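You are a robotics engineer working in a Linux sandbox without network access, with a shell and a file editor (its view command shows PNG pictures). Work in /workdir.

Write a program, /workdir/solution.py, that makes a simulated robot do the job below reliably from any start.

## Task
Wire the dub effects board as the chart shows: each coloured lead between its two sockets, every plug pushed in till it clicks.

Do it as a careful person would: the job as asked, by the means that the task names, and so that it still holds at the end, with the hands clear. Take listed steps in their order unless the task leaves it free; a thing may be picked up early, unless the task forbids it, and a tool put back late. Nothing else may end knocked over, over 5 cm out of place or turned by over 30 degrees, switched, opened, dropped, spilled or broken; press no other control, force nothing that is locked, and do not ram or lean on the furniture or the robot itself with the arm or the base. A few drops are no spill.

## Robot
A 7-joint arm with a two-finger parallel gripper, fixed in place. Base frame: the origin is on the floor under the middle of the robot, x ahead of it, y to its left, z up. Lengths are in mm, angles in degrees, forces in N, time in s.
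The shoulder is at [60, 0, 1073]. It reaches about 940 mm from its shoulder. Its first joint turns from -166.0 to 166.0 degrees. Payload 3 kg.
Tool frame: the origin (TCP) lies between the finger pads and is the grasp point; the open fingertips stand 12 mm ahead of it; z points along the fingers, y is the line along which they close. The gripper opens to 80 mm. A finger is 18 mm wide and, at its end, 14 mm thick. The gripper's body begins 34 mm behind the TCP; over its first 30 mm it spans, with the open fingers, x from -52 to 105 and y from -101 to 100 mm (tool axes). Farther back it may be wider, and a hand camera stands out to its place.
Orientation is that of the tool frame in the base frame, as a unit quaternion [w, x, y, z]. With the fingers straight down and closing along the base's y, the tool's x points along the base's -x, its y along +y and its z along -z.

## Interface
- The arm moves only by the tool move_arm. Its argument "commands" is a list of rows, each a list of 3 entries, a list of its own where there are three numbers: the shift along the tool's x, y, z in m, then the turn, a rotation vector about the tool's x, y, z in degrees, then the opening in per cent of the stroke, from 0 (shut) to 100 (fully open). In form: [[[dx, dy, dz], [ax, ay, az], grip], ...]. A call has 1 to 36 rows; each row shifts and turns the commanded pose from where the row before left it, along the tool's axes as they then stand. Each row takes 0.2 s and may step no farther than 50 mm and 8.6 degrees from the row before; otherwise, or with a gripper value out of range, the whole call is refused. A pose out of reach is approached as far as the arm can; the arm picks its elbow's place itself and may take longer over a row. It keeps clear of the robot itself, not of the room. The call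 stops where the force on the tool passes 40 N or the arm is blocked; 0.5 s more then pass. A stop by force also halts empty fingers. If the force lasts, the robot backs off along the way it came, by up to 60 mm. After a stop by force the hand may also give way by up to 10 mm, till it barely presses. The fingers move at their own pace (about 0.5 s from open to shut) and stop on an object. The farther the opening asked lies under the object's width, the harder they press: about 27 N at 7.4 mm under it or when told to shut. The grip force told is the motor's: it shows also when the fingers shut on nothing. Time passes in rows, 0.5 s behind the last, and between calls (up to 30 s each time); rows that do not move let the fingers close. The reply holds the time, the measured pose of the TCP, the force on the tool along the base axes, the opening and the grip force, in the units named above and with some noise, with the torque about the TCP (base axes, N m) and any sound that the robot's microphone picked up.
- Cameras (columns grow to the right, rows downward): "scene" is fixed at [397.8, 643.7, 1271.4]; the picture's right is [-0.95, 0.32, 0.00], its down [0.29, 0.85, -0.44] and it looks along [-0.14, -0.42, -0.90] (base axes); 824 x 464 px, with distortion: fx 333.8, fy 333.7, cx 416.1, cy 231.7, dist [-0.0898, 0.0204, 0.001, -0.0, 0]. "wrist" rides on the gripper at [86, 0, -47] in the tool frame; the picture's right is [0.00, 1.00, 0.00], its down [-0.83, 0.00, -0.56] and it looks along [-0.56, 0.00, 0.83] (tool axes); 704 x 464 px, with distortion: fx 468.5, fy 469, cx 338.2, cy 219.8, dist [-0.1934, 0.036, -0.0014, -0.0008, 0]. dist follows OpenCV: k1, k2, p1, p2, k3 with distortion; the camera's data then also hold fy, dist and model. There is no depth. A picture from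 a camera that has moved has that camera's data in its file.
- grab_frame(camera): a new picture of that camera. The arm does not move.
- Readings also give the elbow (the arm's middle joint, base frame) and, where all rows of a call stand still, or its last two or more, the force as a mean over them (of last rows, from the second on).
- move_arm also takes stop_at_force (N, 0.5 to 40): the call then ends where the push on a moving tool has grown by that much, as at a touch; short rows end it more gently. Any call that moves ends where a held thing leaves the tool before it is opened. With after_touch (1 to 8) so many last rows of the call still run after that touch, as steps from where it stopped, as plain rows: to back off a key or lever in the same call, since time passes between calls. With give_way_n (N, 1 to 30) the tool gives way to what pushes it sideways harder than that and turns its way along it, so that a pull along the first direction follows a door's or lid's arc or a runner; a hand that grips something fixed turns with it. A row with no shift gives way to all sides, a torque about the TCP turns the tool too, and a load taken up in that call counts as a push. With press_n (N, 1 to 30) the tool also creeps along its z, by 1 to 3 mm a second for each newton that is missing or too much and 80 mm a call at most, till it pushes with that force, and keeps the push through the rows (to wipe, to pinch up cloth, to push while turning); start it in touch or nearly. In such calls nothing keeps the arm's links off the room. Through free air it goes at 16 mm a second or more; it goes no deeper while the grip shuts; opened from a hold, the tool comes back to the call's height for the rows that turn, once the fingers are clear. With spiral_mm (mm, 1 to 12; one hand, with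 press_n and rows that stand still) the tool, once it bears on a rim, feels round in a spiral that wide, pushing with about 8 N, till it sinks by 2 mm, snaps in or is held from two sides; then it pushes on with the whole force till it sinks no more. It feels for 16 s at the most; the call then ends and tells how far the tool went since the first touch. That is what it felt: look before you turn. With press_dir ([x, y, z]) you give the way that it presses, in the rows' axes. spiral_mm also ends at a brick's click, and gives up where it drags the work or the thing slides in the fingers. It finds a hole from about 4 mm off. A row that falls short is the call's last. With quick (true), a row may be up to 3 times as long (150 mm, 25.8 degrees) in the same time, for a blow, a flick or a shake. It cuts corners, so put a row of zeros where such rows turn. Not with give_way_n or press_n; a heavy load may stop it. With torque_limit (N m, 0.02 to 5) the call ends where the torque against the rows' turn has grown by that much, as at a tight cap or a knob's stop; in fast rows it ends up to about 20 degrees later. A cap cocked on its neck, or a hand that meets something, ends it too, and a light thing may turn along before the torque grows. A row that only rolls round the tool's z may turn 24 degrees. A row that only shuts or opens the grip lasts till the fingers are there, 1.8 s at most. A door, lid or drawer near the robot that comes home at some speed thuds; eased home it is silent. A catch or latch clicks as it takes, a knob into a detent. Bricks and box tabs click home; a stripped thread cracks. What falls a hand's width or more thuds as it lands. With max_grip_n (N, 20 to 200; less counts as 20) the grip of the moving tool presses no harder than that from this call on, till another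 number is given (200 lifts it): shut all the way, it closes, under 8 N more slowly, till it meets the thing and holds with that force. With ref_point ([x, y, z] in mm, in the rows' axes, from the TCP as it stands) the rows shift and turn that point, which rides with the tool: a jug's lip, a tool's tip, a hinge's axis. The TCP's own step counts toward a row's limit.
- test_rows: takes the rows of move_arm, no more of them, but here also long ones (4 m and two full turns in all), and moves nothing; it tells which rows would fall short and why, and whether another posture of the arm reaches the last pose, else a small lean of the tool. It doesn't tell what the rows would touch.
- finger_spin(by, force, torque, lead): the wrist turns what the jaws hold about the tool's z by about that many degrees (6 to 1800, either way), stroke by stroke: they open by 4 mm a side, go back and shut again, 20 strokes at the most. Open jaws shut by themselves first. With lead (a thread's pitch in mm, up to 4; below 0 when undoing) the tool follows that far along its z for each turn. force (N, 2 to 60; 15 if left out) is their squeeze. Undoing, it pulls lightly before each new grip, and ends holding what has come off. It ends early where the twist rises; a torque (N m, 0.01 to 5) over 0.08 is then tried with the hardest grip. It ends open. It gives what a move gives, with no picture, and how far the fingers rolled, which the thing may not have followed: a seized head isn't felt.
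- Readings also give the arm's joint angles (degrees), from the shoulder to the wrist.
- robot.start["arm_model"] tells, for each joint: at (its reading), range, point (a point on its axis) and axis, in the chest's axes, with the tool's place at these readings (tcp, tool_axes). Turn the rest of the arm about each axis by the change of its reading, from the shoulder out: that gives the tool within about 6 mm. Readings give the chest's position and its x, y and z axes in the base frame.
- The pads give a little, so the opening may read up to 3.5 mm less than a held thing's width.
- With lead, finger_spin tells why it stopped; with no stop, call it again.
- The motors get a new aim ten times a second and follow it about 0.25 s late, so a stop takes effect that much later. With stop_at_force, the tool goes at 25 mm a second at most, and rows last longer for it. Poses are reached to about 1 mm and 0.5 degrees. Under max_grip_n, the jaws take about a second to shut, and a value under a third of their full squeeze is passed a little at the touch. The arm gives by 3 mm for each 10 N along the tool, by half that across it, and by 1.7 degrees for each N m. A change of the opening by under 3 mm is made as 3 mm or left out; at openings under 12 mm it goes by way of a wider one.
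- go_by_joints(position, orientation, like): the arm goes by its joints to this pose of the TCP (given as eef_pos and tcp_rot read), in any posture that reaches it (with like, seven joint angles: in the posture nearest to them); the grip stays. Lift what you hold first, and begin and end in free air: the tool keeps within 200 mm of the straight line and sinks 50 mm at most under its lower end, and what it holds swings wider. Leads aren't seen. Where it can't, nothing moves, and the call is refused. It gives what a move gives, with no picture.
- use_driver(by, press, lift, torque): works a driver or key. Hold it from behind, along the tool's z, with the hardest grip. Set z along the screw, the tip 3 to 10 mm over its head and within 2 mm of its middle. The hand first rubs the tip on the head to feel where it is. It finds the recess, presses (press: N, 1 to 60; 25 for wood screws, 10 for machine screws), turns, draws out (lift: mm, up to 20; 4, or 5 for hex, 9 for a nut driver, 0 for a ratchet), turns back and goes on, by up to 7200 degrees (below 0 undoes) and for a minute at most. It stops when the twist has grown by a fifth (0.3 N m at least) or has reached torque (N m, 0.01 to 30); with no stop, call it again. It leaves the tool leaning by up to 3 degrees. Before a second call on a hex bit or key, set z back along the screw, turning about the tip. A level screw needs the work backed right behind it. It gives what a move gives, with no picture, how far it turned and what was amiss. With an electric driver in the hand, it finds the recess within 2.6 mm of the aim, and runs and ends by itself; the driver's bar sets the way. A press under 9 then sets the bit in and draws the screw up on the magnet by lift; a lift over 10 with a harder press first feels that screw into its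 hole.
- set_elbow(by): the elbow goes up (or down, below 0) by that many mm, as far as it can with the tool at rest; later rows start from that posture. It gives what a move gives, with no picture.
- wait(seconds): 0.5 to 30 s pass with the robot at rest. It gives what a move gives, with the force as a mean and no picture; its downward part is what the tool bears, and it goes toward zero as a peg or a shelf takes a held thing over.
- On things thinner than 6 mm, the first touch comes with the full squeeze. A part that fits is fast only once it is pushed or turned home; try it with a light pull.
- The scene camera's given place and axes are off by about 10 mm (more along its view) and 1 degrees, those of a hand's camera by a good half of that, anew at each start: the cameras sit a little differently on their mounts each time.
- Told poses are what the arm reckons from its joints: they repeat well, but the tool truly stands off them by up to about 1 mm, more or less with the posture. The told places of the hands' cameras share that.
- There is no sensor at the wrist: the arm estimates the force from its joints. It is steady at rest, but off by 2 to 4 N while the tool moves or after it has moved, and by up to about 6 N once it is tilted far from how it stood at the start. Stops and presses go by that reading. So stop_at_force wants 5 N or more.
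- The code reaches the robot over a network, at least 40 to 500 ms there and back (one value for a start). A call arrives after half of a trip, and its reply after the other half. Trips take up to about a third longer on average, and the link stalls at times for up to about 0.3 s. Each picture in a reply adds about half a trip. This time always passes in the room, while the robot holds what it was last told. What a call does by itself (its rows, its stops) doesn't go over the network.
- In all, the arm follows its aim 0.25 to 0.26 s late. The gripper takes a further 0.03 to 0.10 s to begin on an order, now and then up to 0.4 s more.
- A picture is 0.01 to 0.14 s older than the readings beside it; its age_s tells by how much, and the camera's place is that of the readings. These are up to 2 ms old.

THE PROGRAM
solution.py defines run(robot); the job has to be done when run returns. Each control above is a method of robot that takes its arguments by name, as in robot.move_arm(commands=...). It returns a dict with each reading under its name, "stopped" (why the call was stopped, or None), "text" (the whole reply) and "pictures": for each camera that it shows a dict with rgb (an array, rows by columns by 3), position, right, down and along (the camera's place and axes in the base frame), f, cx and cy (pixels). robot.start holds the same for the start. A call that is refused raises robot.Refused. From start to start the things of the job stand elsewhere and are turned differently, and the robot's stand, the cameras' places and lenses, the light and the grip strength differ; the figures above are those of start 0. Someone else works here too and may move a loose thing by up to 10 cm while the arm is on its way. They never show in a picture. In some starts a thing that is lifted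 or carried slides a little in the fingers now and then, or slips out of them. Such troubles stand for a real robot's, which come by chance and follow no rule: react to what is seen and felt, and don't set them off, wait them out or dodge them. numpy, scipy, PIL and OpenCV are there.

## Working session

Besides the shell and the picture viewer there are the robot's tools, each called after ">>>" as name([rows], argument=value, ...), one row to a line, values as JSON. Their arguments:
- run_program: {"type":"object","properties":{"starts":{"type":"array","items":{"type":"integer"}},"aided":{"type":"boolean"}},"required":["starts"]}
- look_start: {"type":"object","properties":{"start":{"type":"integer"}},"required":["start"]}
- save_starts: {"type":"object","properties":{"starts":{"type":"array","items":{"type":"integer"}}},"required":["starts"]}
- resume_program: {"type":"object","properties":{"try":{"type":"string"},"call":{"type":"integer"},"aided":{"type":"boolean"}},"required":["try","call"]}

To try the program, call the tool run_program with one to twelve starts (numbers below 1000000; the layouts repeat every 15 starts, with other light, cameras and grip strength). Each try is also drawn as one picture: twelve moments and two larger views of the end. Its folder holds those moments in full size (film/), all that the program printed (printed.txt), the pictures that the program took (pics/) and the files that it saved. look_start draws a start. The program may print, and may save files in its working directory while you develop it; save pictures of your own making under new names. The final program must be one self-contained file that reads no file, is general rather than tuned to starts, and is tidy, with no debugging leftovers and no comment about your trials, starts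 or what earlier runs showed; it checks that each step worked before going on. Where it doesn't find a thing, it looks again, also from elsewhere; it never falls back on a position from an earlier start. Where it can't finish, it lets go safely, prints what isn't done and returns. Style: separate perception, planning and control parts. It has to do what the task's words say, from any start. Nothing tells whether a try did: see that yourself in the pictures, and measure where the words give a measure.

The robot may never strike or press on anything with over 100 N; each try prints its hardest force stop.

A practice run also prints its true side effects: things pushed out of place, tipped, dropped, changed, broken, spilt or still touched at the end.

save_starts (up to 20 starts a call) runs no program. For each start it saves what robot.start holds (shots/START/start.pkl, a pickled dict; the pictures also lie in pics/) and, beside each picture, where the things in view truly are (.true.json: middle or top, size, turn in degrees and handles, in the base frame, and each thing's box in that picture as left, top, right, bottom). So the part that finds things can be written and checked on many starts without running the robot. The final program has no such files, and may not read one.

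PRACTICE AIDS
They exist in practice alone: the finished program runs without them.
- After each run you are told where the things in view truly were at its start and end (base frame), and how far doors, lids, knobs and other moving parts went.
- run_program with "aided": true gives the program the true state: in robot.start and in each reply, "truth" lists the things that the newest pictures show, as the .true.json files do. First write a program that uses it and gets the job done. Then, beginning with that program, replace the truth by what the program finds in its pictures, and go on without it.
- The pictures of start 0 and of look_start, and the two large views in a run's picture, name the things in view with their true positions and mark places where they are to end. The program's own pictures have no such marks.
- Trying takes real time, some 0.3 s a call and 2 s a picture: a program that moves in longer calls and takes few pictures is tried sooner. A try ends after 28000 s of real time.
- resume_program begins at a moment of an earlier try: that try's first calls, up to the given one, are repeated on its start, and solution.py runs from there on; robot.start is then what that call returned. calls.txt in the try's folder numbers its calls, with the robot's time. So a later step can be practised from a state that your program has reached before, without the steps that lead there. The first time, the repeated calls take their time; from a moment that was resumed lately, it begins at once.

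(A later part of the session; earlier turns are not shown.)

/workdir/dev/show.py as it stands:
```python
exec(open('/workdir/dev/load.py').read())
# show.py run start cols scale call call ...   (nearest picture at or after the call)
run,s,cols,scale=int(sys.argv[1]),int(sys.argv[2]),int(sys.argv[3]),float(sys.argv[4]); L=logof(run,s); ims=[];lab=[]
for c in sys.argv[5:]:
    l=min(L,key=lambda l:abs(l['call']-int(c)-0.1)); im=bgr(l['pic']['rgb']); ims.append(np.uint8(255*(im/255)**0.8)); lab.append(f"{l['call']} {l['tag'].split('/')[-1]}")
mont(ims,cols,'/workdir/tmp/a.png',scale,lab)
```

View /workdir/tmp/a.png

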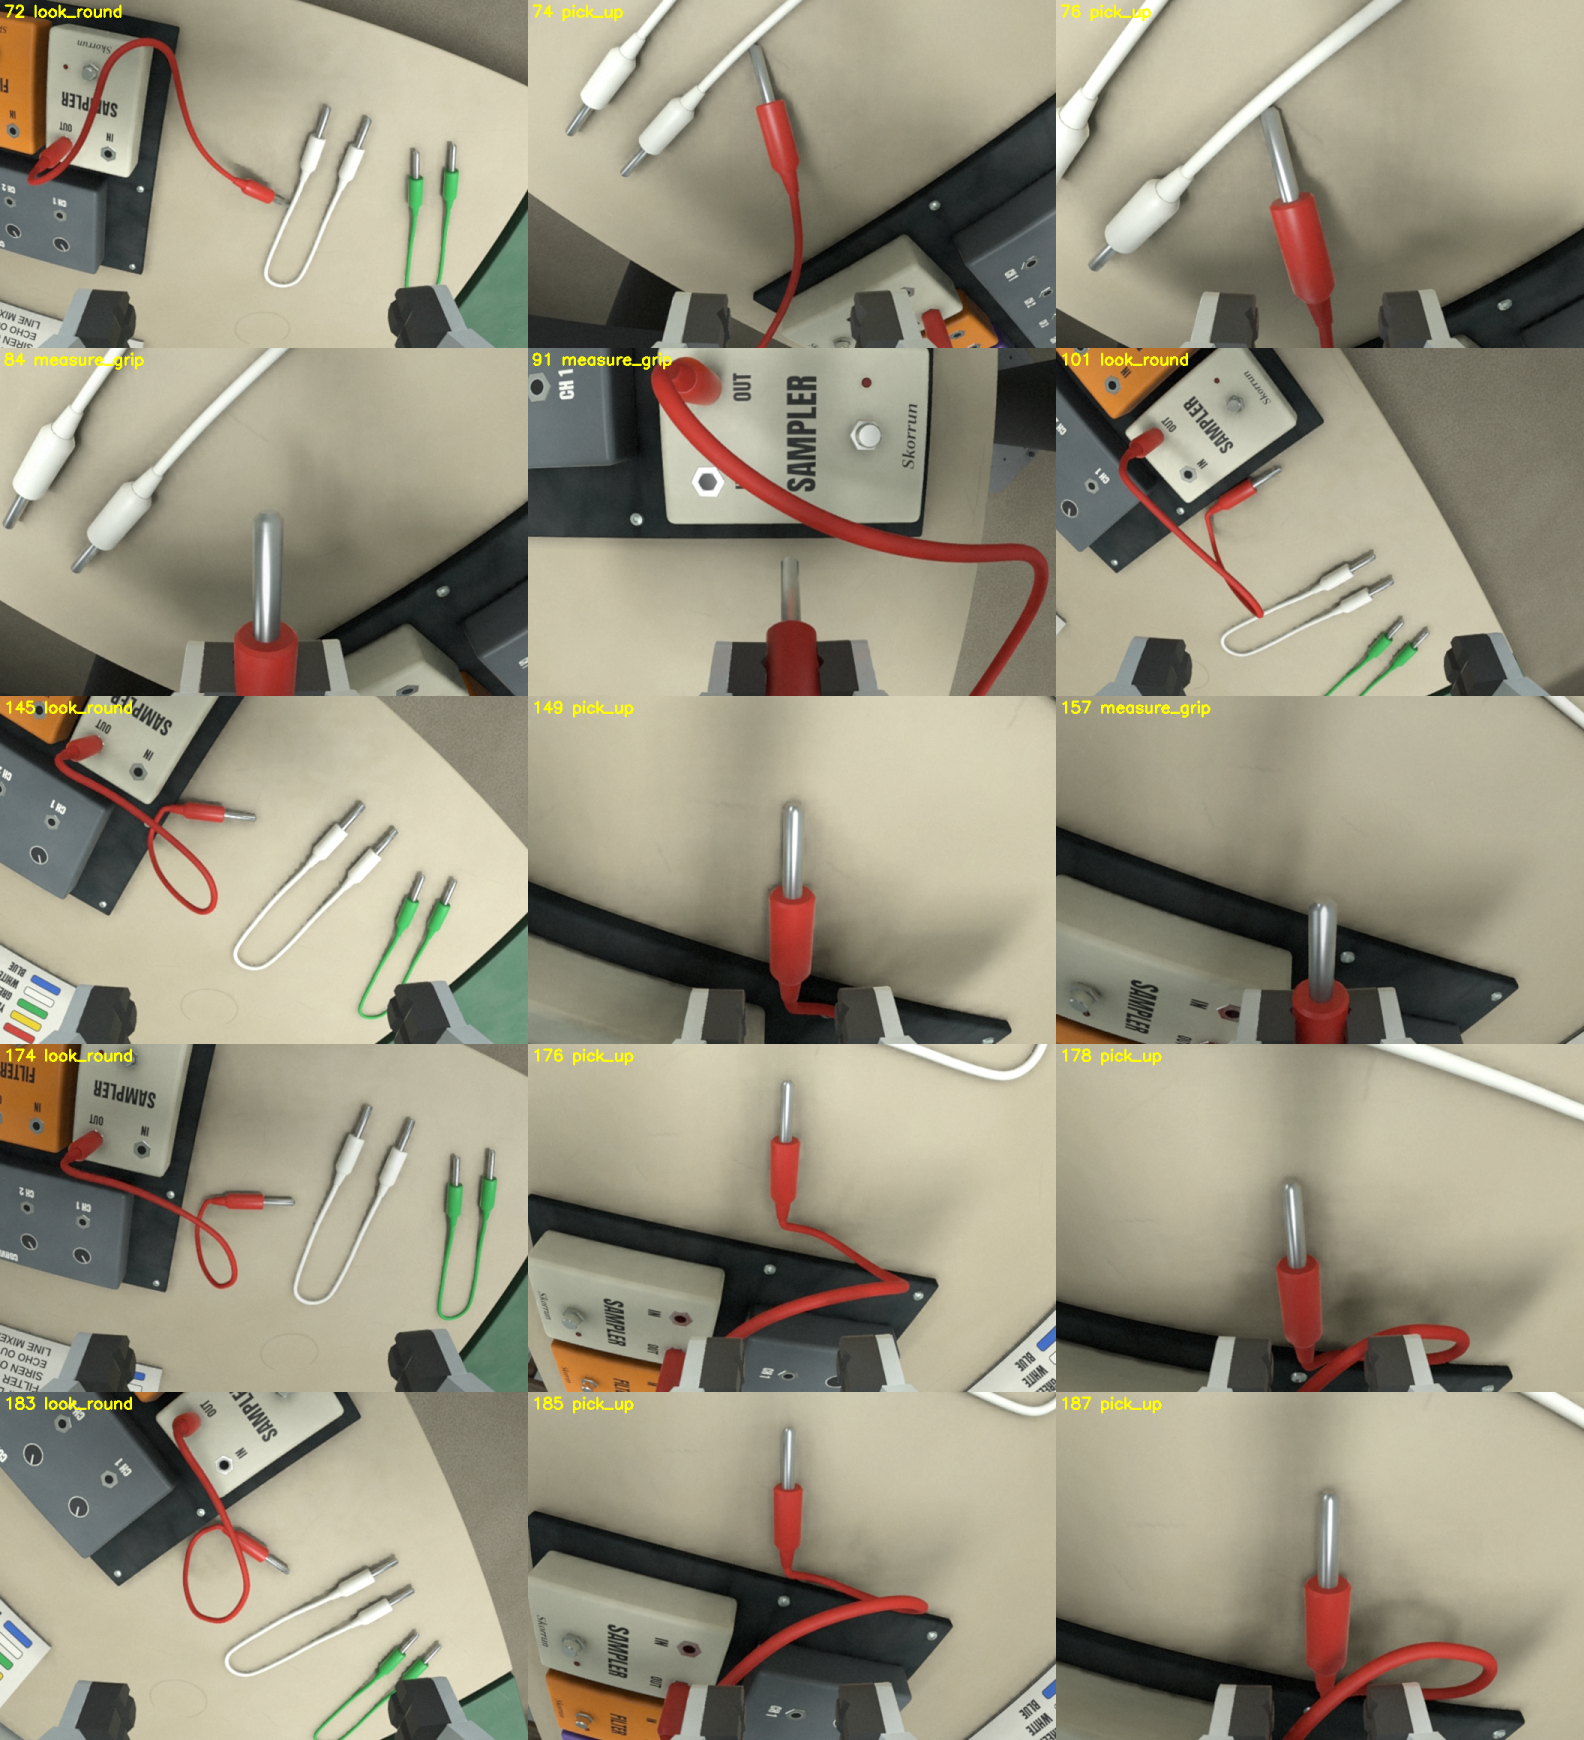

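```bash
cd /workdir && for s in 100 102 103 104 107 111; do echo "== $s"; grep -B6 -A12 "SETBACK" runs/021_start$s/notes.txt | grep -v "plug_again" | cut -c1-150; done
```

```text
== 100
[264] push_home ECHO OUT True t467 at(152,-1,28) F(5,4,6) gap13.8 q(35,34,3,115,-21,31,100)
[268] height_in_socket ECHO OUT None
[272] look_round white (323,0,345) ['(196,17,-2)h23d75s0.86'] T:
[278]    ! move_arm stopped in row 10: the force on the tool changed by as much as was ask  t497 at(188,24,19) F(1,0,3) gap27.6 q(9,43,26,105,-28,39,-
[280] SETBACK pick_up/pick the fingers don't hold just a plug's barrel t499 at(187,24,20) F(1,3,2) gap3.6 q(9,43,25,106,-28,38,-109)
[282] recover t509 at(186,21,208) F(-2,0,1) gap23.7 q(2,24,35,106,-16,55,-116)
[287] look_round white (187,24,20) ['(278,58,-32)h12d-11s0.76'] T:
[297] pick open28 slide24 cost2.2 yaw1 dz0.7 t537 at(265,62,12) F(-2,0,-2) gap13.5 q(28,48,0,91,0,41,-108)
[300] held_plug sw89 reach49.9 grip(0.0,3.8) tip[49.9 -0.7  4.4] sc1.16 n2 
[304] swing_upright t556 at(203,-34,57) F(0,0,-2) gap13.8 q(58,36,-33,112,48,55,39)
[307] held_plug sw9 reach48.1 grip(-4.9,6.5) tip[ 2.7  0.2 54. ] sc1.43 n2 
[311] held_plug sw10 reach47.7 grip(-5.1,6.6) tip[ 3.3  0.2 53.5] sc1.36 n2 
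[316] feed_pin RETURN yaw-180 t575 at(107,79,43) F(-2,0,2) gap13.8 q(77,52,-39,94,29,46,74)
[323]    ! move_arm  snap t581 at(107,79,23) F(1,-1,13) gap13.8 q(76,54,-38,94,29,43,73)
[326] push_home RETURN True t583 at(107,79,23) F(5,4,6) gap13.8 q(76,54,-38,95,29,43,73)
== 102
[278] pick open28 slide0 cost0.0 yaw-18 dz0.5 t456 at(314,27,23) F(2,1,0) gap13.7 q(5,49,17,90,-19,44,-87)
[281] held_plug sw94 reach56.0 grip(0.1,7.2) tip[56.   0.4  3.7] sc1.27 n2 
[285] swing_upright t475 at(206,-35,64) F(0,1,0) gap13.7 q(32,32,-10,110,31,51,45)
[288] held_plug sw-1 reach62.8 grip(-6.0,5.6) tip[-6.8 -0.3 68.5] sc1.31 n2 
[288] SETBACK stand_upright the plug sits badly in the fingers t476 at(205,-35,89) F(1,1,-2) gap13.7 q(32,29,-11,110,30,53,47)
[291]    ! move_arm stopped in row 7: the force on the tool changed by as much as was aske  t483 at(264,-50,31) F(-1,1,2) gap13.7 q(38,35,-17,114,17,3
[293] put_down t485 at(264,-51,91) F(1,2,-1) gap44.6 q(39,28,-19,115,14,39,56)
[294] recover t491 at(263,-51,210) F(1,1,0) gap44.6 q(41,16,-22,113,7,53,61)
[298] look_round white (265,-50,-28) ['(285,-58,-33)h-78d-0s0.99'] T:
[307] pick open28 slide0 cost0.0 yaw-78 dz1.8 t510 at(282,-46,13) F(1,0,-1) gap13.7 q(29,38,-10,111,11,32,-45)
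[310] held_plug sw90 reach51.0 grip(-0.0,6.7) tip[51.   0.9  7.1] sc1.17 n2 
[314] swing_upright t527 at(204,-36,60) F(1,0,-1) gap14.0 q(45,35,-25,109,41,55,39)
[317] held_plug sw3 reach55.0 grip(-7.1,6.1) tip[-4.2  0.  61. ] sc1.39 n2 
[321] held_plug sw3 reach55.1 grip(-7.1,6.0) tip[-4.6 -0.1 61.1] sc1.34 n2 
[326] feed_pin RETURN yaw-180 t544 at(104,81,51) F(-1,0,6) gap14.0 q(61,47,-27,94,24,46,69)
== 103
[63]    ! move_arm  snap t103 at(113,0,29) F(-1,0,7) gap14.0 q(58,25,-21,135,8,20,76)
[66] push_home ECHO IN True t106 at(113,0,27) F(5,2,4) gap14.0 q(58,25,-21,135,9,20,75)
[70] height_in_socket ECHO IN 1.0
[76] look_round blue (290,0,345) ['(342,10,-32)h48d5s1.00'] T:
[85] SETBACK pick_up/pick the fingers don't hold just a plug's barrel t153 at(333,0,-27) F(1,1,-2) gap24.1 q(15,40,-2,115,3,25,-174)
[90] put_down t162 at(264,69,37) F(1,1,-3) gap44.6 q(24,35,-3,111,3,34,-165)
[91] recover t170 at(264,68,211) F(1,2,-3) gap44.6 q(23,18,-2,109,1,54,-163)
[95] look_round blue (265,70,-28) ['(258,88,-33)h74d-2s1.00'] T:
[104] pick open22 slide0 cost1.0 yaw75 dz1.8 t196 at(257,78,14) F(1,2,-3) gap13.7 q(20,39,2,109,-2,33,-187)
[107] held_plug sw92 reach48.5 grip(0.1,7.0) tip[48.5 -0.2  5. ] sc1.36 n2 
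[112] swing_upright t218 at(205,-35,58) F(-1,0,-4) gap14.0 q(66,32,-48,126,53,56,25)
[115] held_plug sw7 reach51.8 grip(-7.5,6.6) tip[-1.2  0.7 58. ] sc1.29 n2 
[119] held_plug sw9 reach51.2 grip(-7.7,6.9) tip[ 0.1  0.6 57.5] sc1.30 n2 
[124] feed_pin SEND yaw-180 t236 at(48,80,47) F(2,-1,2) gap14.0 q(93,44,-49,118,38,38,65)
[130]    ! move_arm  snap t242 at(48,80,27) F(0,0,11) gap14.0 q(91,46,-46,117,40,36,64)
== 104
[72] height_in_socket ECHO IN 1.0
[77] look_round blue (290,0,345) ['(297,27,-29)h37d11s1.00'] T:
[86] pick open28 slide0 cost0.0 yaw38 dz1.3 t159 at(288,19,17) F(1,1,0) gap13.3 q(-4,47,18,94,-19,41,-151)
[89] held_plug sw86 reach48.1 grip(-0.3,9.8) tip[47.7 -0.  13.3] sc1.17 n2 
[89] SETBACK stand_upright the plug sits badly in the fingers t160 at(288,19,41) F(-1,0,0) gap13.3 q(-5,45,18,95,-19,43,-151)
[92]    ! move_arm stopped in row 19: the force on the tool changed by as much as was ask  t171 at(265,109,-24) F(0,0,2) gap13.3 q(5,64,17,69,-20,50,-
[94] put_down t174 at(265,110,37) F(-1,-1,-2) gap45.3 q(4,57,18,72,-19,53,-148)
[95] recover t182 at(265,109,210) F(-2,-1,-2) gap45.3 q(2,44,22,70,-16,69,-149)
[99] look_round blue (265,110,-28) ['(272,115,-33)h75d1s1.00'] T:
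[108] pick open28 slide0 cost0.0 yaw76 dz1.0 t208 at(270,102,13) F(0,0,0) gap13.6 q(0,60,24,73,-26,52,-183)
[111] held_plug sw88 reach51.6 grip(0.0,5.7) tip[51.5  0.2  7.6] sc1.16 n2 
[116] swing_upright t232 at(205,-35,60) F(0,0,-1) gap13.9 q(36,37,-27,106,39,59,31)
[119] held_plug sw6 reach53.0 grip(-6.2,6.3) tip[-0.7  0.5 59. ] sc1.22 n2 
[123] held_plug sw6 reach53.3 grip(-6.1,6.3) tip[-0.8  0.2 59.3] sc1.19 n2 
[128] feed_pin SEND yaw-180 t253 at(50,80,49) F(-1,-1,2) gap13.9 q(61,41,-29,106,21,38,66)
--
[313] pick open28 slide-12 cost1.6 yaw-31 dz0.9 t613 at(337,-24,13) F(-1,0,-3) gap13.6 q(-5,46,12,96,-13,40,-90)
[316] held_plug sw79 reach52.4 grip(0.8,1.6) tip[52.2 -1.3 11.3] sc1.29 n2 
[320] swing_upright t632 at(203,-34,56) F(0,2,-1) gap13.9 q(26,35,-16,107,32,55,35)
[323] held_plug sw11 reach44.9 grip(-3.9,6.5) tip[ 5.  -0.4 50.5] sc1.33 n2 
[323] SETBACK stand_upright the plug sits badly in the fingers t634 at(203,-35,82) F(-1,-1,-1) gap13.9 q(26,32,-16,108,30,57,36)
[326]    ! move_arm stopped in row 13: the force on the tool changed by as much as was ask  t642 at(265,-50,9) F(0,0,1) gap13.9 q(29,40,-19,111,23,33,
[328] put_down t645 at(264,-50,69) F(1,0,-2) gap45.0 q(32,32,-22,113,19,38,42)
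[329] recover t652 at(264,-50,210) F(0,0,-2) gap45.0 q(35,18,-27,111,10,53,48)
[333] look_round white (265,-50,-28) ['(284,-89,-33)h-124d-1s0.99'] T:
[342] pick open28 slide0 cost0.0 yaw-123 dz0.2 t676 at(291,-78,13) F(0,1,-2) gap13.6 q(24,38,-17,113,20,31,-19)
[345] held_plug sw94 reach52.2 grip(-0.0,5.2) tip[52.  -0.4  1.5] sc1.18 n2 
[349] swing_upright t694 at(204,-35,59) F(-2,-1,-1) gap13.9 q(31,35,-22,107,35,56,33)
[352] held_plug sw6 reach52.8 grip(-6.0,6.3) tip[-0.5  0.4 58.9] sc1.37 n2 
[356] held_plug sw6 reach52.7 grip(-6.0,6.3) tip[-0.6 -0.2 58.8] sc1.32 n2 
[361] feed_pin RETURN yaw-180 t714 at(106,80,49) F(-1,0,2) gap13.9 q(52,42,-25,102,16,39,65)
== 107
[162] height_in_socket SAMPLER OUT 0.0
[168] look_round red (-290,0,345) ['(-317,-37,-26)h141d17s1.00'] T:
[178] pick open28 slide48 cost3.9 yaw141 dz1.0 t330 at(-307,-46,19) F(-2,2,-1) gap13.6 q(66,27,9,130,-10,23,-193)
[181] held_plug sw21 reach40.8 grip(-6.1,8.0) tip[ 8.4  1.3 46.1] sc1.10 n2 
[181] SETBACK stand_upright the plug sits badly in the fingers t331 at(-306,-46,44) F(-1,0,-2) gap13.6 q(64,24,10,131,-9,26,-194)
[184]    ! move_arm stopped in row 20: the force on the tool changed by as much as was ask  t347 at(-290,30,-21) F(1,-3,-1) gap13.6 q(100,44,-27,114,3
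[186] put_down t350 at(-290,29,38) F(-2,2,-1) gap44.4 q(103,36,-32,117,32,36,4)
[187] recover t357 at(-290,28,210) F(-2,1,-3) gap44.4 q(114,17,-45,116,15,53,15)
[192] look_round red (-290,30,-28) ['(-240,29,-32)h9d-5s0.99'] T:
[201] pick open28 slide0 cost0.0 yaw12 dz1.3 t381 at(-251,26,14) F(-1,0,-3) gap13.3 q(57,32,10,122,-11,27,-72)
[204] held_plug sw89 reach52.1 grip(-0.0,5.7) tip[52.1  0.4  6.6] sc1.33 n2 
[208] swing_upright t397 at(-205,-35,60) F(0,1,-2) gap13.8 q(79,20,-10,132,-24,39,-46)
[211] held_plug sw3 reach54.6 grip(-6.1,6.1) tip[-2.9  0.5 60.6] sc1.29 n2 
[215] held_plug sw5 reach54.1 grip(-6.3,6.2) tip[-1.9 -0.2 60.1] sc1.22 n2 
[220] feed_pin FILTER IN yaw0 t417 at(-59,0,50) F(-2,2,5) gap13.8 q(60,20,-12,137,21,25,-105)
== 111
[34] pick open22 slide-36 cost2.9 yaw-84 dz1.4 t62 at(-223,-9,13) F(-1,0,-2) gap13.6 q(61,23,6,140,-6,17,22)
[37] held_plug sw89 reach58.7 grip(-0.0,6.2) tip[58.7  0.9  6.9] sc1.20 n2 
[41] swing_upright t80 at(-205,-35,67) F(-1,-2,-2) gap13.6 q(60,14,11,140,-32,40,-37)
[44] held_plug sw-3 reach62.9 grip(-3.9,5.5) tip[-7.  -0.3 68.3] sc1.29 n2 
[44] SETBACK stand_upright the plug sits badly in the fingers t82 at(-205,-35,91) F(0,-2,-3) gap13.6 q(59,10,12,140,-30,43,-40)
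[47]    ! move_arm stopped in row 8: the force on the tool changed by as much as was aske  t91 at(-390,70,26) F(-1,-2,0) gap13.6 q(64,39,16,108,-17,35
[49] put_down t94 at(-389,70,86) F(-1,0,0) gap44.4 q(62,32,18,110,-14,41,-47)
[50] recover t100 at(-389,69,210) F(-1,0,-3) gap44.4 q(58,20,23,107,-9,54,-50)
[54] look_round red (-390,70,-28) ['(-360,85,-31)h79d9s1.00', '(-308,-48,-18)h-3d-5s0.92'] T:
[63] pick open28 slide0 cost0.0 yaw80 dz1.4 t129 at(-362,72,13) F(-1,-1,-2) gap13.6 q(58,39,18,111,-21,33,-124)
[66] held_plug sw83 reach51.2 grip(0.3,3.4) tip[51.   0.2  9.9] sc1.16 n2 
[70] swing_upright t147 at(-204,-35,57) F(-2,-2,-3) gap13.8 q(84,15,-14,140,-25,36,-42)
[73] held_plug sw7 reach49.3 grip(-4.7,6.3) tip[ 1.6  0.2 55.2] sc1.31 n2 
[76] lay_out t162 at(-119,0,140) F(-3,0,-1) gap13.8 q(78,0,-23,146,0,34,-80)
[80] held_plug sw8 reach49.5 grip(-4.8,6.4) tip[ 2.3  0.4 55.3] sc1.28 n2 
```

```bash
cd /workdir && for s in 106 110; do echo "== $s"; grep -B6 -A12 "passed its limit" runs/021_start$s/notes.txt | grep -v "plug_again" | cut -c1-190; done; for s in 100 101 102 103 104 105 106 107 109 110 111; do echo "== $s"; grep -E "look_round.*\[\]|grip_in|make_sure|False|pop|inspect" runs/021_start$s/notes.txt | cut -c1-130; done
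```

```text
== 106
[449] push_home SIREN OUT True t751 at(73,0,28) F(4,2,4) gap14.0 q(31,24,1,133,16,25,-117)
[453] height_in_socket SIREN OUT -0.5
[453] wire green ======== t762 at(74,-2,210) F(0,0,-1) gap24.0 q(30,1,1,131,9,50,-111)
[457] look_round yellow (387,33,-32) ['(384,26,-33)h-113d1s1.00', '(347,42,-33)h-113d1s0.99'] T:
[465]    ! move_arm stopped in row 1: the force on the tool passed its limit at 40 N (the   t782 at(389,39,-27) F(-1,0,3) gap19.2 q(16,52,-10,90,13,38,-22)
[468] pick open28 slide0 cost0.0 yaw-113 dz1.4 t786 at(389,39,14) F(0,0,-1) gap13.6 q(16,48,-11,92,12,41,-22)
[471] held_plug sw94 reach52.1 grip(0.1,6.3) tip[52.   0.8  2.3] sc1.07 n2 
[473] held_plug sw95 reach51.9 grip(0.1,6.6) tip[51.8  0.9  2. ] sc1.09 n3 
[477] swing_upright t806 at(206,-36,61) F(0,-3,0) gap13.6 q(33,26,-20,123,34,50,33)
[480] held_plug sw9 reach52.2 grip(-6.5,6.8) tip[ 2.1 -0.2 58.2] sc1.43 n2 
[484] lay_out t826 at(-111,79,140) F(0,0,2) gap13.6 q(67,19,-15,120,7,42,-88)
[488] held_plug sw10 reach52.0 grip(-6.6,6.8) tip[ 2.3  0.1 58.1] sc1.43 n2 
[493] feed_pin CH 1 yaw0 t839 at(-105,80,48) F(2,2,2) gap13.6 q(58,29,-7,120,26,32,-105)
[500]    ! move_arm  snap t844 at(-105,81,27) F(0,0,14) gap13.6 q(57,32,-6,118,26,31,-106)
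[503] push_home CH 1 True t847 at(-105,80,27) F(3,4,5) gap13.6 q(58,32,-7,119,27,31,-106)
[507] height_in_socket CH 1 None
[511] look_round yellow (-290,24,345) ['(-275,-10,-32)h-118d8s1.00'] T:
== 110
[395] pick open28 slide0 cost0.0 yaw-115 dz1.2 t617 at(-456,61,13) F(0,0,0) gap13.8 q(87,49,-6,89,6,42,59)
[398] held_plug sw87 reach50.7 grip(0.0,5.6) tip[50.6  0.1  8. ] sc1.18 n2 
[402] swing_upright t634 at(-204,-35,59) F(0,-2,-1) gap14.0 q(57,20,11,131,-34,42,-39)
[405] held_plug sw5 reach52.3 grip(-6.4,6.2) tip[-2.2 -0.1 58.4] sc1.45 n2 
[406]    ! move_arm stopped in row 5: the force on the tool passed its limit at 49 N (the   t638 at(-194,-36,89) F(4,-2,-3) gap14.0 q(52,15,14,134,-24,41,-51)
[406] SETBACK lay_out the plug's way was blocked t638 at(-194,-36,89) F(4,-2,-3) gap14.0 q(52,15,14,134,-24,41,-51)
[409]    ! move_arm stopped in row 12: the force on the tool changed by as much as was ask  t644 at(-266,-29,17) F(-1,-1,3) gap14.0 q(54,28,15,131,-22,24,-49)
[411] put_down t647 at(-266,-29,76) F(0,0,-1) gap45.1 q(50,19,20,133,-16,30,-53)
[412] recover t652 at(-266,-29,210) F(0,-2,-1) gap45.1 q(47,3,25,130,-4,48,-62)
[416] look_round green (-265,-30,-28) ['(-271,-72,-32)h-16d-4s0.96'] T:
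[425] pick open28 slide0 cost0.0 yaw-16 dz1.1 t674 at(-284,-68,13) F(0,-1,-1) gap13.8 q(60,25,13,136,-17,19,-33)
[428] held_plug sw94 reach52.5 grip(0.0,6.3) tip[52.4 -0.6  2.8] sc1.23 n2 
[432] swing_upright t689 at(-205,-35,61) F(1,-1,-2) gap13.8 q(72,19,-4,132,-27,40,-44)
[435] held_plug sw4 reach54.3 grip(-6.9,6.2) tip[-3.1  0.  60.4] sc1.42 n2 
[438] lay_out t703 at(-56,81,139) F(-2,0,2) gap13.8 q(57,18,-10,121,5,41,-92)
== 100
[533] inspect 10 {} [] 
== 101
[525] inspect 10 {} [] 
== 102
[546] inspect 10 {} [] 
== 103
[543] push_home FILTER OUT False t986 at(-19,-1,30) F(4,4,5) gap14.0 q(13,27,31,136,-26,23,-69)
[566] inspect 10 {} [] 
== 104
[472] push_home SIREN OUT False t926 at(72,-1,31) F(5,4,7) gap13.9 q(52,33,-23,120,31,34,-129)
[484] push_home SIREN OUT False t949 at(68,-1,29) F(7,3,6) gap13.9 q(54,33,-23,122,25,29,-123)
[660] inspect 10 {} [] 
== 105
[564] inspect 10 {} [] 
== 106
[276] grip_in t464 at(158,0,30) F(2,-2,6) gap13.6 q(36,27,-12,129,13,25,59)
[282]    ! move_arm  pop t469 at(158,0,51) F(0,0,-1) gap13.6 q(37,24,-13,129,11,28,60)
[559] inspect 10 {} [] 
== 107
[532] inspect 10 {} [] 
== 109
[385] grip_in t645 at(-56,80,31) F(-1,2,5) gap13.7 q(48,39,8,105,-9,37,-74)
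[391]    ! move_arm  pop t651 at(-56,80,52) F(0,2,1) gap13.7 q(47,36,9,106,-8,38,-74)
[428] grip_in t725 at(-57,80,30) F(-2,1,5) gap13.7 q(46,39,10,105,-11,36,-72)
[433]    ! move_arm  pop t729 at(-57,79,49) F(-1,0,3) gap13.7 q(46,37,10,106,-10,38,-72)
[471] grip_in t804 at(-57,80,29) F(-1,0,6) gap13.7 q(43,39,13,105,-14,37,-70)
[476]    ! move_arm  pop t807 at(-57,80,49) F(-3,-3,0) gap13.7 q(43,37,14,105,-13,39,-71)
[514] grip_in t886 at(-56,80,29) F(-1,2,6) gap13.7 q(41,40,15,105,-16,37,-69)
[519]    ! move_arm  pop t890 at(-56,80,49) F(-1,-1,1) gap13.7 q(40,37,16,106,-15,39,-70)
[557] grip_in t964 at(-58,80,29) F(-1,0,4) gap13.7 q(40,40,17,105,-18,38,-68)
[563]    ! move_arm  pop t969 at(-57,79,52) F(-1,1,-2) gap13.7 q(39,37,18,106,-17,39,-68)
[742] inspect 10 {} [('red', 'FILTER IN')] 
[750] make_sure t1294 at(19,-47,162) F(0,0,1) gap79.9 q(40,3,9,139,15,33,-69)
== 110
[470] grip_in t750 at(-56,80,28) F(1,0,2) gap14.0 q(49,31,-2,120,2,29,-90)
[475]    ! move_arm  pop t754 at(-56,80,48) F(0,-1,0) gap14.0 q(49,28,-2,120,2,31,-89)
[520] grip_in t839 at(-56,80,28) F(0,-3,2) gap14.0 q(45,31,1,120,-1,29,-88)
[525]    ! move_arm  pop t844 at(-56,79,48) F(2,1,1) gap14.0 q(45,28,2,121,-1,30,-87)
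[575] grip_in t938 at(-56,79,28) F(4,2,1) gap14.3 q(38,31,8,120,-8,30,-83)
[580]    ! move_arm  pop t942 at(-56,80,48) F(2,-1,0) gap14.3 q(38,29,9,120,-8,32,-83)
[766] inspect 10 {} [('red', 'SAMPLER OUT')] 
[779] grip_in t1278 at(-118,0,34) F(2,1,6) gap14.0 q(90,27,-32,134,33,26,-104)
[784] push_home SAMPLER OUT False t1282 at(-118,-1,30) F(3,4,2) gap14.0 q(90,27,-31,134,33,25,-105)
[788] make_sure t1292 at(-117,-2,211) F(0,1,0) gap23.9 q(100,-1,-46,134,-1,47,-81)
== 111
[547] inspect 10 {} [] 
```

```bash
cd /workdir && echo == 109; sed -n '/^\[3[3-9][0-9]\]/,/^\[64[0-9]\]/p' runs/021_start109/notes.txt | grep -E "look_round|lay_out|pick |wire|SETBACK|feed_pin" | cut -c1-150; echo == 110;  grep -E "look_round|lay_out|pick |wire|SETBACK|feed_pin" runs/021_start110/notes.txt| tail -42 | cut -c1-150; echo == 106;  grep -E "look_round|lay_out|pick |wire|SETBACK|feed_pin" runs/021_start106/notes.txt| sed -n 20,36p | cut -c1-150; python3 dev/show.py 21 109 3 0.7 381 424 467 510 553 597; cp tmp/a.png tmp/b.png;  python3 dev/show.py 21 110 3 0.7 403 405 416 466 516 571
```

```text
== 109
[336] pick open28 slide0 cost0.0 yaw-114 dz1.1 t553 at(-408,37,13) F(-1,0,0) gap13.7 q(89,60,-8,69,9,52,59)
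[351] lay_out t590 at(-56,79,139) F(0,0,1) gap14.1 q(48,27,8,106,-5,47,-76)
[362] feed_pin CH 2 yaw0 t604 at(-50,80,48) F(-2,0,1) gap14.1 q(44,36,10,107,2,36,-84)
[381] look_round green (-290,24,345) ['(-223,8,-32)h-117d16s1.00'] T:
[397] lay_out t677 at(-55,80,141) F(0,0,0) gap13.7 q(46,27,11,106,-6,48,-75)
[406] feed_pin CH 2 yaw0 t689 at(-55,79,50) F(1,0,3) gap13.7 q(46,36,10,106,-10,38,-73)
[424] look_round green (-290,-16,345) ['(-216,5,-33)h-119d9s1.00'] T:
[440] lay_out t755 at(-56,79,139) F(1,0,0) gap13.7 q(43,27,14,106,-9,47,-74)
[449] feed_pin CH 2 yaw0 t767 at(-57,80,49) F(1,-2,3) gap13.7 q(44,37,13,106,-12,39,-72)
[467] look_round green (-290,54,345) ['(-225,11,-32)h-122d4s1.00'] T:
[482] lay_out t833 at(-56,80,140) F(-1,0,1) gap13.7 q(40,28,18,106,-11,48,-72)
[491] feed_pin CH 2 yaw0 t845 at(-56,79,49) F(1,-2,4) gap13.7 q(40,37,16,106,-14,38,-70)
[510] look_round green (-290,24,345) ['(-219,4,-31)h-115d3s1.00'] T:
[526] lay_out t917 at(-54,80,140) F(-1,0,1) gap13.7 q(36,28,21,106,-13,48,-71)
[535] feed_pin CH 2 yaw0 t929 at(-55,80,49) F(0,-1,3) gap13.7 q(39,38,17,106,-15,39,-70)
[553] look_round green (-290,-16,345) ['(-217,-7,-32)h-112d1s0.99'] T:
[568] lay_out t994 at(-58,80,139) F(-1,1,0) gap13.7 q(35,29,23,106,-15,48,-70)
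[577] feed_pin CH 2 yaw0 t1006 at(-57,80,50) F(-1,-2,4) gap13.7 q(37,38,20,106,-19,40,-67)
[595] look_round green (-290,54,345) ['(-229,42,-26)h-151d15s1.00'] T:
[604] pick open28 slide0 cost0.0 yaw-152 dz1.6 t1048 at(-217,49,18) F(0,0,-2) gap13.7 q(65,43,6,100,-6,38,91)
[623] feed_pin SIREN OUT yaw0 t1082 at(71,0,44) F(0,-1,2) gap14.1 q(9,30,32,126,-19,30,-81)
[637] wire green ======== t1101 at(71,-3,211) F(-1,-1,-1) gap24.1 q(-2,9,45,125,0,49,-92)
[642] look_round yellow (347,-2,-32) ['(348,-9,-33)h-85d0s0.99', '(388,-6,-33)h-86d1s0.98'] T:
== 110
[153] feed_pin SAMPLER OUT yaw0 t241 at(-112,-1,48) F(-1,2,5) gap14.0 q(34,21,17,136,-6,23,-80)
[172] look_round red (-290,0,345) ['(-308,28,-28)h164d3s0.98'] T:
[183] pick open37 slide-33 cost5.3 yaw134 dz0.8 t298 at(-297,23,18) F(-1,-1,-1) gap13.8 q(26,46,45,115,-50,41,-165)
[202] feed_pin FILTER IN yaw0 t330 at(-64,0,52) F(0,-2,4) gap13.8 q(43,19,4,137,-8,25,-81)
[217] wire red ======== t351 at(-65,-3,210) F(-1,-1,-1) gap23.9 q(39,-2,9,135,-2,47,-85)
[222] look_round white (-350,-92,-33) ['(-351,-99,-32)h-91d-1s1.00', '(-391,-98,-32)h-91d0s0.99'] T:
[232] pick open28 slide0 cost0.0 yaw-91 dz1.3 t375 at(-351,-86,13) F(0,0,0) gap13.8 q(78,27,3,132,-3,21,40)
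[248] lay_out t416 at(159,-1,136) F(1,-1,2) gap14.0 q(23,12,0,130,0,38,68)
[257] feed_pin ECHO OUT yaw-180 t429 at(151,-1,48) F(0,-1,5) gap14.0 q(28,23,-4,131,-8,25,76)
[275] look_round white (323,0,345) ['(303,41,-26)h-20d11s1.00'] T:
[285] pick open28 slide-24 cost2.0 yaw-18 dz1.3 t469 at(292,45,17) F(0,-1,0) gap13.8 q(8,40,6,106,-6,34,-99)
[348] SETBACK insert/feed_pin the pin didn't find the socket t546 at(100,80,63) F(1,-1,-1) gap13.8 q(62,32,-30,118,18,34,67)
[365] feed_pin RETURN yaw150 t574 at(104,84,51) F(-1,-1,7) gap13.8 q(59,34,-27,115,27,37,88)
[380] wire white ======== t593 at(103,82,210) F(-1,0,-1) gap23.9 q(64,17,-35,114,13,53,98)
[385] look_round green (-458,56,-33) ['(-462,49,-32)h-114d-2s1.00', '(-498,66,-33)h-116d2s1.00'] T:
[395] pick open28 slide0 cost0.0 yaw-115 dz1.2 t617 at(-456,61,13) F(0,0,0) gap13.8 q(87,49,-6,89,6,42,59)
[406] SETBACK lay_out the plug's way was blocked t638 at(-194,-36,89) F(4,-2,-3) gap14.0 q(52,15,14,134,-24,41,-51)
[416] look_round green (-265,-30,-28) ['(-271,-72,-32)h-16d-4s0.96'] T:
[425] pick open28 slide0 cost0.0 yaw-16 dz1.1 t674 at(-284,-68,13) F(0,-1,-1) gap13.8 q(60,25,13,136,-17,19,-33)
[438] lay_out t703 at(-56,81,139) F(-2,0,2) gap13.8 q(57,18,-10,121,5,41,-92)
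[447] feed_pin CH 2 yaw0 t714 at(-49,80,50) F(0,-1,3) gap13.8 q(53,28,-7,120,15,32,-101)
[466] look_round green (-290,-16,345) ['(-217,64,-31)h-121d1s0.98'] T:
[482] lay_out t780 at(-56,80,138) F(0,1,1) gap14.0 q(48,18,-2,121,1,42,-88)
[491] feed_pin CH 2 yaw0 t792 at(-55,80,48) F(0,-2,5) gap14.0 q(46,28,0,121,0,31,-89)
[516] look_round green (-290,54,345) ['(-218,59,-30)h-123d3s0.99'] T:
[532] lay_out t871 at(-55,81,140) F(-1,1,2) gap14.0 q(41,18,5,121,-2,41,-87)
[541] feed_pin CH 2 yaw0 t883 at(-56,80,48) F(0,-1,4) gap14.0 q(43,28,4,121,-2,31,-87)
[571] look_round green (-290,24,345) ['(-214,-31,-32)h-107d5s1.00'] T:
[587] lay_out t968 at(-56,78,141) F(-1,0,3) gap14.3 q(35,18,12,120,-6,42,-84)
[596] feed_pin CH 2 yaw0 t980 at(-55,79,48) F(2,0,4) gap14.3 q(35,29,12,120,-8,31,-83)
[617] look_round green (-290,-16,345) ['(-237,16,-32)h-121d-3s0.98'] T:
[626] pick open28 slide0 cost0.0 yaw-124 dz1.1 t1024 at(-229,26,13) F(1,0,-1) gap13.8 q(54,32,10,124,-12,26,62)
[645] feed_pin SIREN OUT yaw0 t1059 at(72,0,48) F(0,-2,5) gap14.0 q(6,23,25,134,-15,27,-94)
[658] wire green ======== t1076 at(72,-1,210) F(0,0,-2) gap24.2 q(-1,1,33,132,4,48,-106)
[663] look_round yellow (361,-45,-33) ['(399,-33,-32)h-63d-0s1.00', '(364,-51,-32)h-63d1s1.00'] T:
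[672] pick open28 slide0 cost0.2 yaw-63 dz1.5 t1098 at(393,-23,13) F(1,0,0) gap13.8 q(-12,42,16,104,-18,36,-57)
[686] lay_out t1136 at(-112,83,139) F(0,2,3) gap14.0 q(41,19,12,119,-6,42,-78)
[697] feed_pin CH 1 yaw0 t1149 at(-105,80,49) F(-1,2,3) gap14.0 q(37,29,13,120,4,30,-90)
[717] look_round yellow (-290,24,345) ['(-299,-4,-32)h-130d4s1.00'] T:
[726] pick open28 slide0 cost0.0 yaw-130 dz0.8 t1194 at(-291,6,13) F(0,0,0) gap13.8 q(61,32,9,122,-12,26,75)
[745] feed_pin FILTER OUT yaw0 t1228 at(-20,0,49) F(0,1,5) gap13.8 q(10,23,30,136,-20,26,-80)
[759] wire yellow ======== t1246 at(-22,-2,211) F(1,0,0) gap23.9 q(2,-2,41,135,5,47,-96)
== 106
[254] feed_pin ECHO OUT yaw-180 t428 at(152,0,47) F(-2,0,1) gap14.0 q(41,24,-15,132,-7,22,79)
[272] look_round white (323,0,345) ['(273,162,-32)h87d-0s1.00'] T:
[288] lay_out t493 at(158,-1,139) F(-1,-1,-1) gap13.6 q(41,12,-17,130,6,39,64)
[297] feed_pin ECHO OUT yaw-180 t506 at(159,0,49) F(1,0,1) gap13.6 q(40,24,-15,129,16,29,57)
[314] look_round white (323,-40,345) ['(351,-22,-32)h-10d-0s0.99'] T:
[323] pick open31 slide0 cost1.3 yaw-18 dz0.6 t543 at(340,-19,13) F(0,-1,0) gap13.6 q(18,38,-11,112,13,32,-119)
[342] feed_pin RETURN yaw-180 t578 at(104,80,47) F(-1,1,4) gap13.6 q(77,42,-44,117,32,34,59)
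[355] wire white ======== t596 at(104,77,209) F(-1,-1,-2) gap23.6 q(92,26,-62,116,16,50,67)
[360] look_round green (-433,59,-32) ['(-429,52,-31)h-59d-0s0.98', '(-463,32,-32)h-59d-0s0.94'] T:
[370] pick open28 slide0 cost0.0 yaw-59 dz1.6 t620 at(-435,62,13) F(0,-1,-1) gap13.6 q(81,47,-1,92,1,41,4)
[383] lay_out t651 at(-57,80,140) F(1,1,0) gap14.0 q(59,18,-12,120,5,42,-92)
[392] feed_pin CH 2 yaw0 t664 at(-49,81,46) F(-2,2,4) gap14.0 q(52,29,-6,120,22,33,-107)
[412] look_round green (-290,24,345) ['(-239,2,-32)h-122d3s1.00'] T:
[421] pick open28 slide0 cost0.0 yaw-122 dz1.8 t709 at(-233,11,13) F(0,-1,-1) gap13.6 q(73,30,-6,126,8,24,48)
[440] feed_pin SIREN OUT yaw0 t744 at(73,1,47) F(-1,-2,3) gap14.0 q(32,21,0,133,14,28,-116)
[453] wire green ======== t762 at(74,-2,210) F(0,0,-1) gap24.0 q(30,1,1,131,9,50,-111)
[457] look_round yellow (387,33,-32) ['(384,26,-33)h-113d1s1.00', '(347,42,-33)h-113d1s0.99'] T:
```

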